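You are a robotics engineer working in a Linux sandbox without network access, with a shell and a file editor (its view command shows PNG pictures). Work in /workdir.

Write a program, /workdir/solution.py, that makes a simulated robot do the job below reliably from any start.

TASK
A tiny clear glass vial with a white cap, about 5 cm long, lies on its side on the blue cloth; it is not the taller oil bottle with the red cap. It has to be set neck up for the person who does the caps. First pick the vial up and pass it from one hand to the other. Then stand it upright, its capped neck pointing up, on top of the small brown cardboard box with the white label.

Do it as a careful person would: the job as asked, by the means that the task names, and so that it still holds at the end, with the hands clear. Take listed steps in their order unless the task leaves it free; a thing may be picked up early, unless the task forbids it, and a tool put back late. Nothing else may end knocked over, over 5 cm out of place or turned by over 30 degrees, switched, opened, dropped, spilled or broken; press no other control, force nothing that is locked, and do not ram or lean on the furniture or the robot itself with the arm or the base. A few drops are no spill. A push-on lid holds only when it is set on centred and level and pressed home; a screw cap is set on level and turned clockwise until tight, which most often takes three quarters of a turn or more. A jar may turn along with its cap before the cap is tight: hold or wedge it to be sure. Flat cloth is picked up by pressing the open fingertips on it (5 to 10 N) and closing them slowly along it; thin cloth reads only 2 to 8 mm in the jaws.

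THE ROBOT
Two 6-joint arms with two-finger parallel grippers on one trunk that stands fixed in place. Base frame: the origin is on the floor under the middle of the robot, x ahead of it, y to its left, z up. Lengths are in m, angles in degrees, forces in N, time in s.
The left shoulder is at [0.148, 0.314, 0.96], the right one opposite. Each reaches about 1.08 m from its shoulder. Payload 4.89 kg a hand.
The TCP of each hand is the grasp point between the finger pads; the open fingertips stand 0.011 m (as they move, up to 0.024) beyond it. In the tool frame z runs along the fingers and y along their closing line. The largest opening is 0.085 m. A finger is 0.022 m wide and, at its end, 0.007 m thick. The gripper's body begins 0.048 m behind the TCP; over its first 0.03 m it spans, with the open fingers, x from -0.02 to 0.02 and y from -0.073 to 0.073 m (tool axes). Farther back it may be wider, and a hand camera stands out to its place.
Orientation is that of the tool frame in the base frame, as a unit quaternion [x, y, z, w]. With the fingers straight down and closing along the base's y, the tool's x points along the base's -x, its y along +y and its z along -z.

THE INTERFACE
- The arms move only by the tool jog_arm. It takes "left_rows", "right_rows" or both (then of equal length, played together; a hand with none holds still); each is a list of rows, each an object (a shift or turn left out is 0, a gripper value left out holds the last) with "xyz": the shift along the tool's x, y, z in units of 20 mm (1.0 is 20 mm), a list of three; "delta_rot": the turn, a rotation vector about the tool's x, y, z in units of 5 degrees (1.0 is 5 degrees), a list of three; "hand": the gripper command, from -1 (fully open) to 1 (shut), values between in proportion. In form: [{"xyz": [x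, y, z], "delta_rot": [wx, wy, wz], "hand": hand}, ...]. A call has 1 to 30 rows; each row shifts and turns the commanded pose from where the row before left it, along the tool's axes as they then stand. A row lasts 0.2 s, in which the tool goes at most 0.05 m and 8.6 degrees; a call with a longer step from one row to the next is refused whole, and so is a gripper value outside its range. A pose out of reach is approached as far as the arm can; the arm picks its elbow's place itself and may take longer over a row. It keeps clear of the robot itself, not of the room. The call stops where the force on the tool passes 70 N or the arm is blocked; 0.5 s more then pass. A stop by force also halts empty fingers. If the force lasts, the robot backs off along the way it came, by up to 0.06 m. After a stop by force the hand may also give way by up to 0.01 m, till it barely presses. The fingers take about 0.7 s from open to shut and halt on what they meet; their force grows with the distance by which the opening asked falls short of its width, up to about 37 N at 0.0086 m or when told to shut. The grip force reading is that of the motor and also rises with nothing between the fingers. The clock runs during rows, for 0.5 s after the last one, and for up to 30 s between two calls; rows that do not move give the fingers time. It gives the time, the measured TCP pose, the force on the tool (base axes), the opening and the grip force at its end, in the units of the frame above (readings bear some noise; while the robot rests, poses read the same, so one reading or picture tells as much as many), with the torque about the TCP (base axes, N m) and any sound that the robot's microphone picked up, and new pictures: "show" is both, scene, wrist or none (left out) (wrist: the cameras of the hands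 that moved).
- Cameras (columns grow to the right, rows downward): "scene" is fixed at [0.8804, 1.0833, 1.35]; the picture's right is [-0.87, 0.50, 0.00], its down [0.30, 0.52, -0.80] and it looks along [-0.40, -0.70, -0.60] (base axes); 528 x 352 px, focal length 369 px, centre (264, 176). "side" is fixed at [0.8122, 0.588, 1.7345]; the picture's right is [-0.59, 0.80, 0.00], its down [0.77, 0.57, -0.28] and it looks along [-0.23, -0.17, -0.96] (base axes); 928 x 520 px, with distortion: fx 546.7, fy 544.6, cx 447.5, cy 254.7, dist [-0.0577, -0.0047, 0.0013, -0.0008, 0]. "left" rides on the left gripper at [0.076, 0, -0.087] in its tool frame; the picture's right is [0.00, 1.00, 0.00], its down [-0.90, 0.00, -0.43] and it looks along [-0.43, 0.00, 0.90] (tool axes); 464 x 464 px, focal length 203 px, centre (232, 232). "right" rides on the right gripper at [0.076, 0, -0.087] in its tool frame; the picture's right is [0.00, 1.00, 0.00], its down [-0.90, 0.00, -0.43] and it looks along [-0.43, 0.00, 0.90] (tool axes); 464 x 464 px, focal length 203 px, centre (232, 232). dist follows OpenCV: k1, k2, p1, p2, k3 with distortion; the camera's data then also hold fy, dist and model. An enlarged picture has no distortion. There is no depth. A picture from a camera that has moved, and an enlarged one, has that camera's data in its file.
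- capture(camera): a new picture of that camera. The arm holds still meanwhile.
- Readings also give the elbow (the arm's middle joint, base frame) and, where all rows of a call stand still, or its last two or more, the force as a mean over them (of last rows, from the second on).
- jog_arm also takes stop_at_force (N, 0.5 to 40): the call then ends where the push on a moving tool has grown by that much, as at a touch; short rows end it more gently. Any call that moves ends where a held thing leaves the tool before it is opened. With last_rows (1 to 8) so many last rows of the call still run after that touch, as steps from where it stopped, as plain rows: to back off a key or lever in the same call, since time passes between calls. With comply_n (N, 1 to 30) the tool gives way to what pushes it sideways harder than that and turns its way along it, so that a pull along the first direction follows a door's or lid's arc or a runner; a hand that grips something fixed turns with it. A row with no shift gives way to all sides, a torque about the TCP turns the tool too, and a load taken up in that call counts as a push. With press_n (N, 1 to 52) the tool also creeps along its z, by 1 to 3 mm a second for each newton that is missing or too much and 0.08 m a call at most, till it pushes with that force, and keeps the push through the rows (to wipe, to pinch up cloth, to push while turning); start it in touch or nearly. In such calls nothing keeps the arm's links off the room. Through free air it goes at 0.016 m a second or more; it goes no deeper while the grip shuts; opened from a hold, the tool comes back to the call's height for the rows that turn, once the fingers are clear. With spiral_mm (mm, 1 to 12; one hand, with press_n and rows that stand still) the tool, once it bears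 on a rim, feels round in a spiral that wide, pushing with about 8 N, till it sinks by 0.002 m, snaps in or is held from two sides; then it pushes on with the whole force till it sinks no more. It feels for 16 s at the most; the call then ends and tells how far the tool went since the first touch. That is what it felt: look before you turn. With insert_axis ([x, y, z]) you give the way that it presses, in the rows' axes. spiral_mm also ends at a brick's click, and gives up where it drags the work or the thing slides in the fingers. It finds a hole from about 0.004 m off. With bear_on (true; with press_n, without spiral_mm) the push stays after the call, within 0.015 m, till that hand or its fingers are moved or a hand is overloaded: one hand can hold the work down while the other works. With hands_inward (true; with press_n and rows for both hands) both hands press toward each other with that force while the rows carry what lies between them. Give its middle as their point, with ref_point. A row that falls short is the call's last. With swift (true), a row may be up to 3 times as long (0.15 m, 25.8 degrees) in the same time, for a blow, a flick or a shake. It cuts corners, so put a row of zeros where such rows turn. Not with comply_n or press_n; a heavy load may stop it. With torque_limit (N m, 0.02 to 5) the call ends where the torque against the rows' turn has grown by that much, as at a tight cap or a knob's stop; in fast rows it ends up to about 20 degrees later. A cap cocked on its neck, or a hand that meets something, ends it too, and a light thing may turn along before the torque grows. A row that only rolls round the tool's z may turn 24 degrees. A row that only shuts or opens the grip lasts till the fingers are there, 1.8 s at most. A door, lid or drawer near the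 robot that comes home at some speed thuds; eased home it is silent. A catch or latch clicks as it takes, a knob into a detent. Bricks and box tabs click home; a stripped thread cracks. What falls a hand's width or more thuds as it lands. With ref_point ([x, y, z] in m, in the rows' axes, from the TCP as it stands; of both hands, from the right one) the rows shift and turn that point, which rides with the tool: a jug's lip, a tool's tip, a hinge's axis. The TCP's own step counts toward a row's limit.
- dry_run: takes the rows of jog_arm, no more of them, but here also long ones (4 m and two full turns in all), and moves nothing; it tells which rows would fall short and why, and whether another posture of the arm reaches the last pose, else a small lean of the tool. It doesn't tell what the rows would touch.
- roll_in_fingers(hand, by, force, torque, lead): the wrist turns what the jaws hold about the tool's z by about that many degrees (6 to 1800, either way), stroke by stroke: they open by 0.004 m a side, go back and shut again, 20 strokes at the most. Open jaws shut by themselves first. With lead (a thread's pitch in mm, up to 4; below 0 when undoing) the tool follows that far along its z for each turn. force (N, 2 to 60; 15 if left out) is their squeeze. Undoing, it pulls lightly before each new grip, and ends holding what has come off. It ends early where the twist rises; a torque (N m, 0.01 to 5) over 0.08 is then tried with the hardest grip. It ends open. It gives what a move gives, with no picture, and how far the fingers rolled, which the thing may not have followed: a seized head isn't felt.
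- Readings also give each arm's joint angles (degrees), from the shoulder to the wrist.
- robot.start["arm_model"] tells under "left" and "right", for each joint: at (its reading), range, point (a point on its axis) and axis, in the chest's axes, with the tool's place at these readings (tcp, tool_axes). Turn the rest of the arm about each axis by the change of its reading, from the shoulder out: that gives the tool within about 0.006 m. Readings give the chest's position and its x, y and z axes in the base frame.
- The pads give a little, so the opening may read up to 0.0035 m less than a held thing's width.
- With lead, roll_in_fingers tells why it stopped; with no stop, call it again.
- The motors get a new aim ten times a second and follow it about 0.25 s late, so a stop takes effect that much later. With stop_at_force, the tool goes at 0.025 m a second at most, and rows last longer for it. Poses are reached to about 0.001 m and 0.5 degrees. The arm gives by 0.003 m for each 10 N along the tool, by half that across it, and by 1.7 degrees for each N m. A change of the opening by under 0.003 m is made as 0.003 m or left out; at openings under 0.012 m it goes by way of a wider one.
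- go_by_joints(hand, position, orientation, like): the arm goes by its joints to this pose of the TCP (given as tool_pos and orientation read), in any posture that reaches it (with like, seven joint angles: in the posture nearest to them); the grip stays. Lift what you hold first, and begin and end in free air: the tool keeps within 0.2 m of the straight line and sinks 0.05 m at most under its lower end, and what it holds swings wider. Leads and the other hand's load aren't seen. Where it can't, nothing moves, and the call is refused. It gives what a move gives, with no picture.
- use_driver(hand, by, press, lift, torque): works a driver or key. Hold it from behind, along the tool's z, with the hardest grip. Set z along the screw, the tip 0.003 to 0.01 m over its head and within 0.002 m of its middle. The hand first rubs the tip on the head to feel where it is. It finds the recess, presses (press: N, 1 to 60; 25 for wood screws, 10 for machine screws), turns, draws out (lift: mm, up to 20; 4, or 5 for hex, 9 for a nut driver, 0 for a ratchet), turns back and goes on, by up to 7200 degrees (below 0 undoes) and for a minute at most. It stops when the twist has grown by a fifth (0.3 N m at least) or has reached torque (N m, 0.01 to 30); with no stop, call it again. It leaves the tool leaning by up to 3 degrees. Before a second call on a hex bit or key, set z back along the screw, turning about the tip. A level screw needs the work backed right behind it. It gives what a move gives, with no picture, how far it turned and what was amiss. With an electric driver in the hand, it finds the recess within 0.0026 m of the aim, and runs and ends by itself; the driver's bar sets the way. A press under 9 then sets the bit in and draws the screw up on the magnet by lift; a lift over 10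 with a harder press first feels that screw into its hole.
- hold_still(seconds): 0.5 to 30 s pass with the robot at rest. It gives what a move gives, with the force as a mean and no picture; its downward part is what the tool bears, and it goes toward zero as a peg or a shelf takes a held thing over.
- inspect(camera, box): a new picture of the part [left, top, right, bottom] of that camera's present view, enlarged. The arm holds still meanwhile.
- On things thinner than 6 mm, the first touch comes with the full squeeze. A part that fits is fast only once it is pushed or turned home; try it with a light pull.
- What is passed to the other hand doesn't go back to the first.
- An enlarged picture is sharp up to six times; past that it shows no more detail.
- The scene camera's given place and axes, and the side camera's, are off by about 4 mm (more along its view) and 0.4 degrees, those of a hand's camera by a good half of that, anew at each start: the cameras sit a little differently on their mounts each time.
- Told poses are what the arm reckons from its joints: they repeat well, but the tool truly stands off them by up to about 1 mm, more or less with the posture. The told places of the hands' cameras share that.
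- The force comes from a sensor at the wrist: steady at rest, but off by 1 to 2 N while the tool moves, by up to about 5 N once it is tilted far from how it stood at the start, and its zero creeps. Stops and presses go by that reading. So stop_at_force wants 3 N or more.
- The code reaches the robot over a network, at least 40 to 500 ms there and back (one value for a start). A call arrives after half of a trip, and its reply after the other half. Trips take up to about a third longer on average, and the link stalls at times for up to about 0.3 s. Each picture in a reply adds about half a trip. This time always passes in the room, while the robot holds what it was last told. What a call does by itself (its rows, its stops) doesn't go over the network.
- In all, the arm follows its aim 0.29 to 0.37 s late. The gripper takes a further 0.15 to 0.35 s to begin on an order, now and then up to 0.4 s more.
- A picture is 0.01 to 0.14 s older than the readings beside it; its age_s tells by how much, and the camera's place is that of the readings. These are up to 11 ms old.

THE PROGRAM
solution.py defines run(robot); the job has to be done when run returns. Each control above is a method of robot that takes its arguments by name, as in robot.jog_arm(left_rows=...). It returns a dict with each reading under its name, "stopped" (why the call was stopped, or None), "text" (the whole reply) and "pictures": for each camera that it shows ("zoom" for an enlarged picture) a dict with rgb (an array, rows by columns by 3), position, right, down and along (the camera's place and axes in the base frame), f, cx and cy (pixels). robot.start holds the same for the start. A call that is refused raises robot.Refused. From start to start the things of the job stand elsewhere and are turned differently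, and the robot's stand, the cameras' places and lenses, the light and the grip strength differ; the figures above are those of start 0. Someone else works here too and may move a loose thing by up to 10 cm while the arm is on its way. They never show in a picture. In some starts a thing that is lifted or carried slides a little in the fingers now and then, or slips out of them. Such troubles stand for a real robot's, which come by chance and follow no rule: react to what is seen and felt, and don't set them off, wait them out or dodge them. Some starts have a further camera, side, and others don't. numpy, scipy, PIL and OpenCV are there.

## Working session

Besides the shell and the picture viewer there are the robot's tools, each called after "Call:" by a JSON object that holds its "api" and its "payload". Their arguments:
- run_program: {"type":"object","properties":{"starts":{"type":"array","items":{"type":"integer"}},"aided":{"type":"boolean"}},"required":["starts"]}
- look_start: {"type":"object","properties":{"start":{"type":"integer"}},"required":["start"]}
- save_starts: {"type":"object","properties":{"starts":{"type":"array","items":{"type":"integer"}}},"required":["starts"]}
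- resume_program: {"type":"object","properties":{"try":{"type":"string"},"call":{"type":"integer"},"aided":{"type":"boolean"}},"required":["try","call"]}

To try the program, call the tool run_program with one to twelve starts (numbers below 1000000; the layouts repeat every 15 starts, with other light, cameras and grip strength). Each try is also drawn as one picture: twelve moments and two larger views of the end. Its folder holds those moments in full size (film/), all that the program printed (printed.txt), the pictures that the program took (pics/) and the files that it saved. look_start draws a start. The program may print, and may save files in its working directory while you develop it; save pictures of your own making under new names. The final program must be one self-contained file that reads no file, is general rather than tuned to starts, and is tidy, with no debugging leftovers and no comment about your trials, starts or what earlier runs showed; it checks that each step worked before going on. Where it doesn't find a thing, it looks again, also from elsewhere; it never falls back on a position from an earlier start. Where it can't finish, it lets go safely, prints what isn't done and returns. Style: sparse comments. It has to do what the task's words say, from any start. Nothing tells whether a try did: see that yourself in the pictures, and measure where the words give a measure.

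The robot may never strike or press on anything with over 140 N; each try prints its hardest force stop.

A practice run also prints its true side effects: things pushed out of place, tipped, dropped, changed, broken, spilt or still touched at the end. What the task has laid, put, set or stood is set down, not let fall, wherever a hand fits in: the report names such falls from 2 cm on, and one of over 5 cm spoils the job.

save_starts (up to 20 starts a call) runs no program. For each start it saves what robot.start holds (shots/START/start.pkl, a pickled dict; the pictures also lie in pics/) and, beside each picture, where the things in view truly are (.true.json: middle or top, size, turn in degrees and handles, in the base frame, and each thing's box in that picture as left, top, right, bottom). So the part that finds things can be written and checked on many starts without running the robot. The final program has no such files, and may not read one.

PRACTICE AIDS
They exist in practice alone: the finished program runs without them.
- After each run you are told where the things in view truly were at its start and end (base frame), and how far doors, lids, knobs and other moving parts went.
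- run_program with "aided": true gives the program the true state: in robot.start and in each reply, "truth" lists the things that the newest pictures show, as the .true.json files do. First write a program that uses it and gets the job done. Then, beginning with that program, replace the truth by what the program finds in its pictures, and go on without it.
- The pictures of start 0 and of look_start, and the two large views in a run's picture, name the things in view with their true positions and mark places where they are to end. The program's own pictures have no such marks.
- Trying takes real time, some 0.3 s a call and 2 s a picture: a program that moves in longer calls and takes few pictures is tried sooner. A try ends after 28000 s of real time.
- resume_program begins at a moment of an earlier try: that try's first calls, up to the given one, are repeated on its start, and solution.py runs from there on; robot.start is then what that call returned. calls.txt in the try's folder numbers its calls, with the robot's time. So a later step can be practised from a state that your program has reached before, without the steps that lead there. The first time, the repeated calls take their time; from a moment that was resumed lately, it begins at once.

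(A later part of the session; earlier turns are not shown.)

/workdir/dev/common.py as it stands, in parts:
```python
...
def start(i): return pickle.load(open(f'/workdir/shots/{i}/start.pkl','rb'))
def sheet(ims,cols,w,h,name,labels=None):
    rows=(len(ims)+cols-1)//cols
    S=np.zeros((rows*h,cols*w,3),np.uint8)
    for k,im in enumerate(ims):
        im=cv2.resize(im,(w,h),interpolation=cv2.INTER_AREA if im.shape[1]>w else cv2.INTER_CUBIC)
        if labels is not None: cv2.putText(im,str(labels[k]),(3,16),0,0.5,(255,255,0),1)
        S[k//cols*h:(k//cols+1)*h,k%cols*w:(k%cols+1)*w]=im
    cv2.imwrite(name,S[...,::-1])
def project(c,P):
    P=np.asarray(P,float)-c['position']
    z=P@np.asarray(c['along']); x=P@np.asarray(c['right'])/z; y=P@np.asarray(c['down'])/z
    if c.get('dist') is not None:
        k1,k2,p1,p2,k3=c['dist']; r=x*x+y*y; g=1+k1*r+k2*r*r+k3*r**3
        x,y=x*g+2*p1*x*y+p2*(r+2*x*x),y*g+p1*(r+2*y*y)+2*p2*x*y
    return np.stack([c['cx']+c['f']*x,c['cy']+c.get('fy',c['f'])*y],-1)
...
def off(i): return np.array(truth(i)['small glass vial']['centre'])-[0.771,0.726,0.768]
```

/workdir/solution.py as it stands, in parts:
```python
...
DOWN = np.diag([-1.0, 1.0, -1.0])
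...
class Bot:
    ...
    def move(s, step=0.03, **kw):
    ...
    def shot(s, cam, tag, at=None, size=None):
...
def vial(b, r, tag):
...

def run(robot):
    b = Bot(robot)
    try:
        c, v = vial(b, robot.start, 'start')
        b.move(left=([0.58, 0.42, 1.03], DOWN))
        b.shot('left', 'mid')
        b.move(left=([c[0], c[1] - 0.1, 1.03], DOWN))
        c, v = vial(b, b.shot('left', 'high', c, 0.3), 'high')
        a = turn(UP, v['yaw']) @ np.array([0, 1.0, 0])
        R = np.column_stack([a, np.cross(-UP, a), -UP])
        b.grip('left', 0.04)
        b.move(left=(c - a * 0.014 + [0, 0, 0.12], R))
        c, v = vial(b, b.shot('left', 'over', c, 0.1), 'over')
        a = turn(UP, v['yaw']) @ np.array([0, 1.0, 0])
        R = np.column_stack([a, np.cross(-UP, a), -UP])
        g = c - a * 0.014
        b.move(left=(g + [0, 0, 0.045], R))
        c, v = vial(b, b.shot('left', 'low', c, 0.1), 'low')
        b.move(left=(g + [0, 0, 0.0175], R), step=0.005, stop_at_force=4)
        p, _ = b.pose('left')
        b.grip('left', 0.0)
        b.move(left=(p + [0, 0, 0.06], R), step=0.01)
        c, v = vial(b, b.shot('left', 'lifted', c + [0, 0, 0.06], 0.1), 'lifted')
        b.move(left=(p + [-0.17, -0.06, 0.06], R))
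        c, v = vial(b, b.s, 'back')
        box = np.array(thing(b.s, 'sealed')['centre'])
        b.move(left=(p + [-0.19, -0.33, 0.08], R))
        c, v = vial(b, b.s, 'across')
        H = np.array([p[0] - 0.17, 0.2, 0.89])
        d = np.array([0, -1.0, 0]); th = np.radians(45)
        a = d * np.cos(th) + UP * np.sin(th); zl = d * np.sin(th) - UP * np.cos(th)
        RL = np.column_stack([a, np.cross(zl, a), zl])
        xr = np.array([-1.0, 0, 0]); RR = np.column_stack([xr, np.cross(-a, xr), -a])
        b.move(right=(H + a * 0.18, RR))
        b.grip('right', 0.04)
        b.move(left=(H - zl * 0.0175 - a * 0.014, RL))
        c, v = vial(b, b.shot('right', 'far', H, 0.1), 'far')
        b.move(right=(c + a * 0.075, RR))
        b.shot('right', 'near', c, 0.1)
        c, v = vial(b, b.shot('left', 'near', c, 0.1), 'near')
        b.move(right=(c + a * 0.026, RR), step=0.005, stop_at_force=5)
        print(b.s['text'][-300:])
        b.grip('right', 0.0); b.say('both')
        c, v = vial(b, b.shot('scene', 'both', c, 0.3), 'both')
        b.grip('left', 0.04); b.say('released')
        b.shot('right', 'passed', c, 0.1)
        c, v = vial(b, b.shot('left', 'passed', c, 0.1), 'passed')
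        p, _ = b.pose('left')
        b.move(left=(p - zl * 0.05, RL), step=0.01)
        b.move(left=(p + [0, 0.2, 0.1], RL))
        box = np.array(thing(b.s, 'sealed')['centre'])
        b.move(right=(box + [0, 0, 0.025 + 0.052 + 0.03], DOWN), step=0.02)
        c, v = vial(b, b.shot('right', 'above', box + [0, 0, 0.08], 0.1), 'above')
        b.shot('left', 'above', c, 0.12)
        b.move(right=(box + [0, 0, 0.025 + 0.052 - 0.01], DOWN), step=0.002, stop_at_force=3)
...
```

View /workdir/dev/a.png

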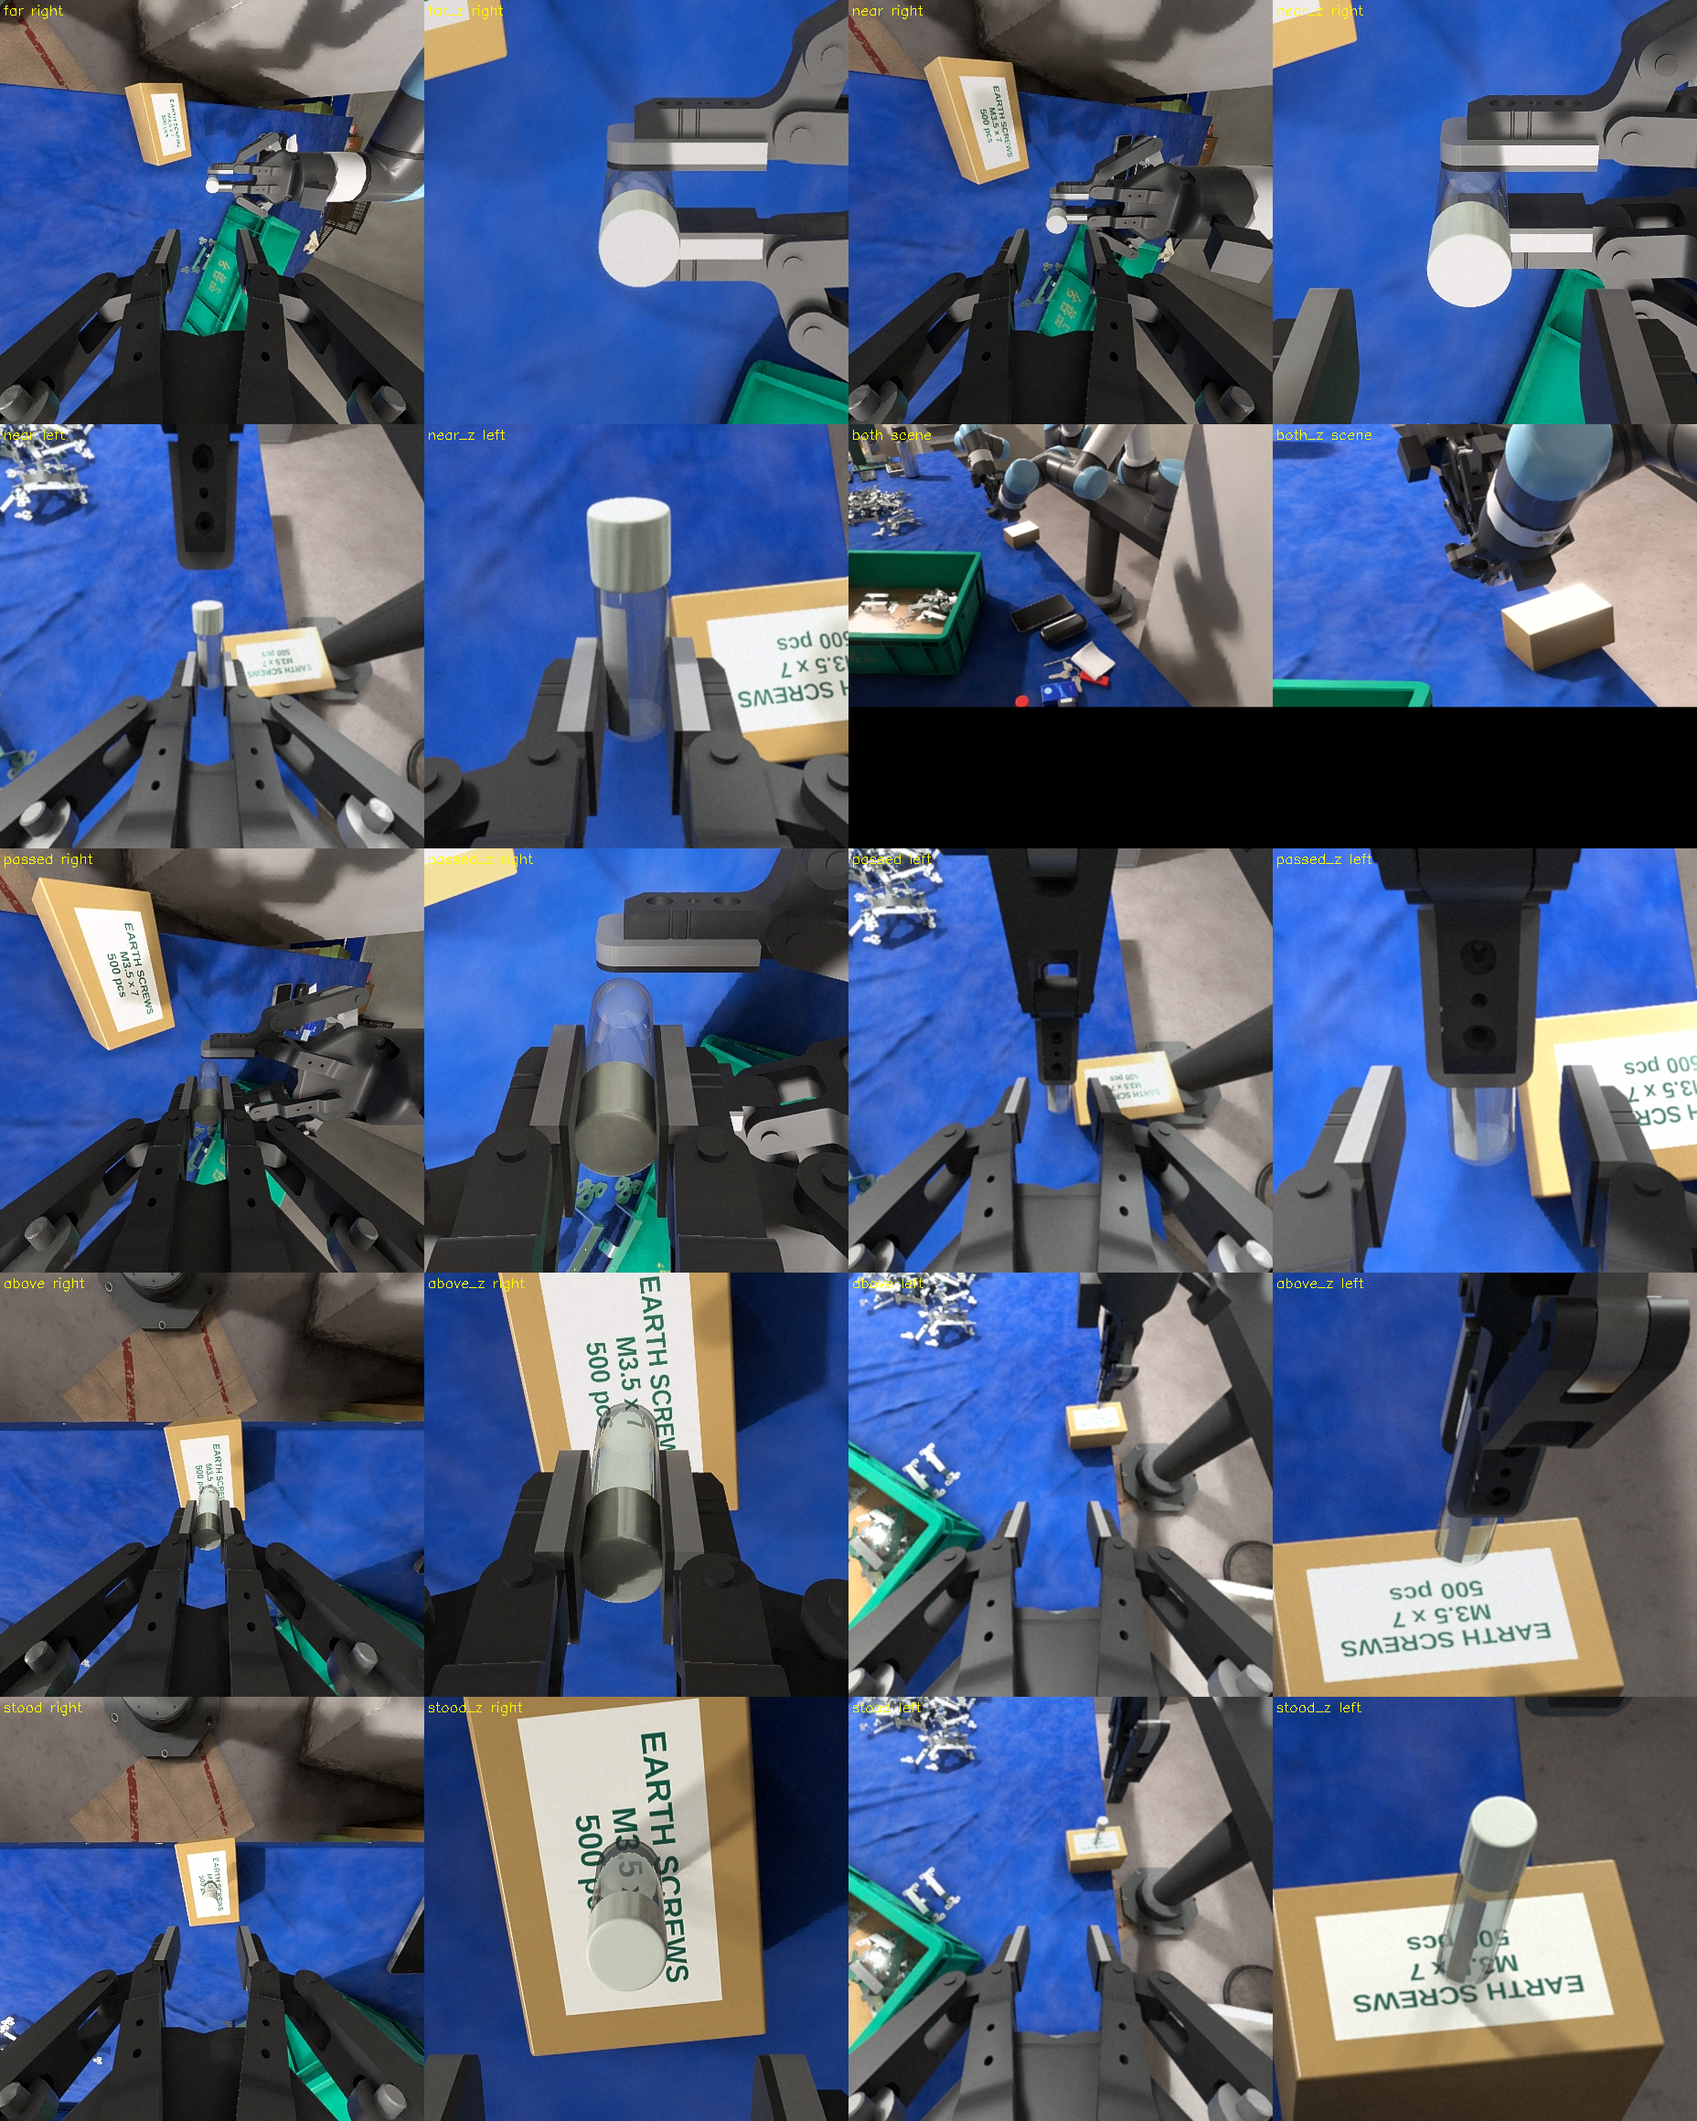

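View /workdir/runs/003_start0/film.png

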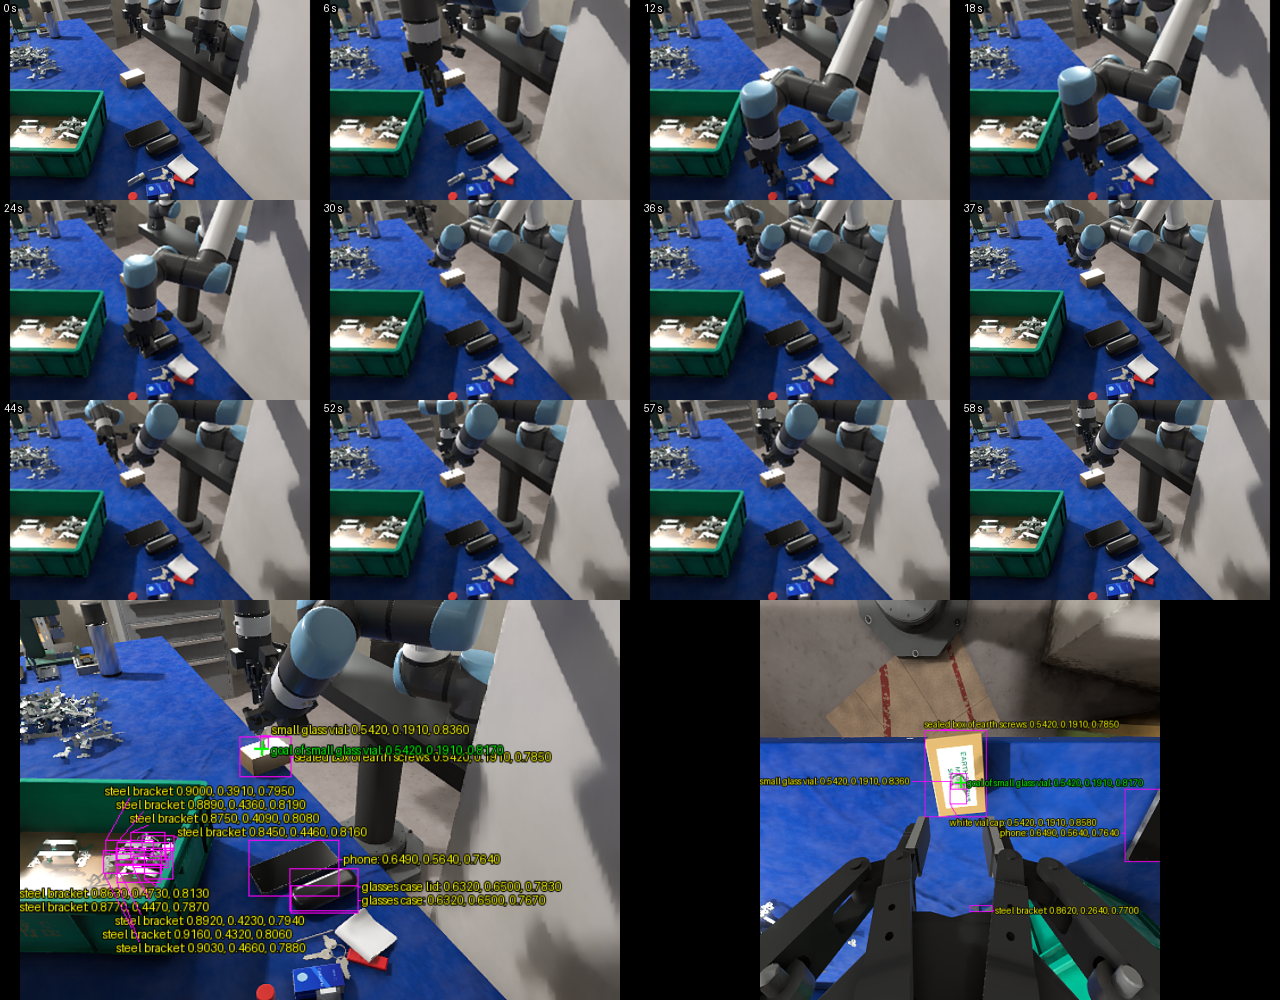

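```bash
cd /workdir/dev; grep -A0 "left_elbow" ../runs/003_start0/printed.txt | head -3; python3 -c "
from common import *
X,Y=np.meshgrid(np.arange(0.35,1.25,0.002),np.arange(-0.3,1.1,0.002),indexing='ij')
ims=[];lab=[]
for z in [0.76,0.88,0.90,0.92]:
    acc=0;n=0
    for i in [0,2,3,4,6,7,12,13]:
        c=start(i)['pictures']['side']
        uv=project(c,np.stack([X,Y,X*0+z],-1)+off(i)).astype(np.float32)-0.5
        acc=acc+cv2.remap(c['rgb'],uv[...,0],uv[...,1],1).astype(float); n=n+cv2.remap(np.ones(c['rgb'].shape,np.float32),uv[...,0],uv[...,1],1)
    im=(acc/np.maximum(n,1)).astype(np.uint8)
    im[25::50]=128; im[:,::50]=128
    ims.append(im);lab.append(z)
sheet(ims,2,700,450,'a.png',lab)
"
```

```text
left_elbow: [0.2891, 0.5659, 1.2869]
--
left_elbow: [0.2861, 0.5612, 1.2908]
```

View /workdir/dev/a.png

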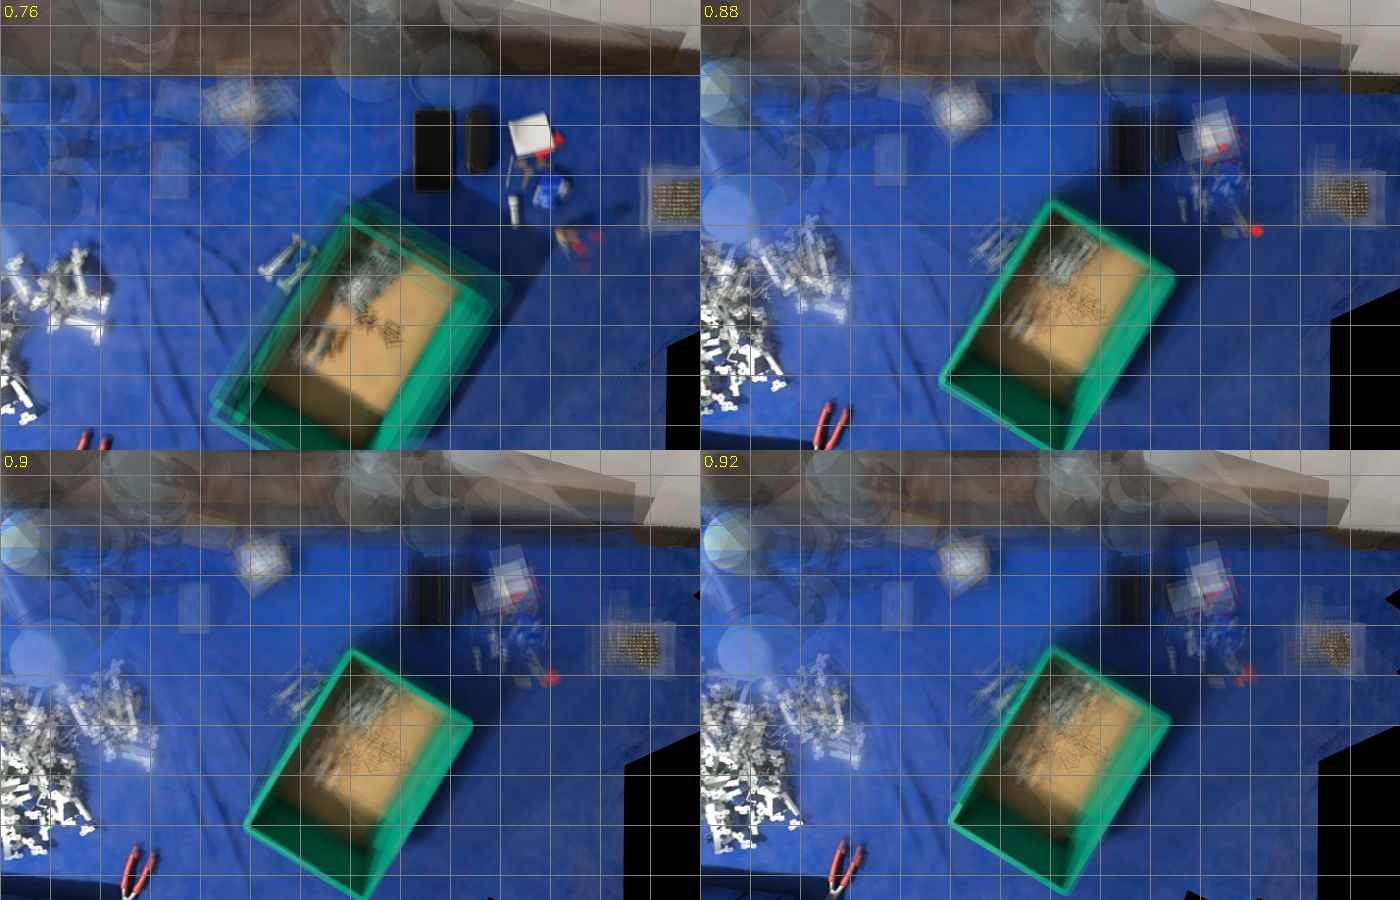

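```bash
cd /workdir; python3 - <<'E'
s=open('solution.py').read()
s=s.replace("b.move(left=(p + [-0.17, -0.06, 0.06], R))","b.move(left=([c0[0], c0[1] - 0.106, p[2] + 0.06], R))")
s=s.replace("b.move(left=(p + [-0.19, -0.33, 0.08], R))","b.move(left=([c0[0] - 0.14, c0[1] - 0.3, p[2] + 0.08], R))")
s=s.replace("c, v = vial(b, robot.start, 'start')","c, v = vial(b, robot.start, 'start'); c0 = c")
s=s.replace("H = np.array([p[0] - 0.17, 0.2, 0.89])","H = np.array([c0[0] - 0.12, 0.2, 0.87])")
s=s.replace("b.move(left=([c[0], c[1] - 0.1, 1.03], DOWN))","b.move(left=([c[0] + 0.05, c[1] - 0.1, 1.0], DOWN))")
s=s.replace("def run(robot):","import builtins\ndef print(*a):\n    with open('log.txt', 'a') as f: builtins.print(*a, file=f)\n\ndef run(robot):")
s=s.replace("        b.shot('right', 'passed', c, 0.1)\n","").replace("b.shot('scene', 'both', c, 0.3)","b.s")
open('solution.py','w').write(s)
E
```

```text
(no output)
```

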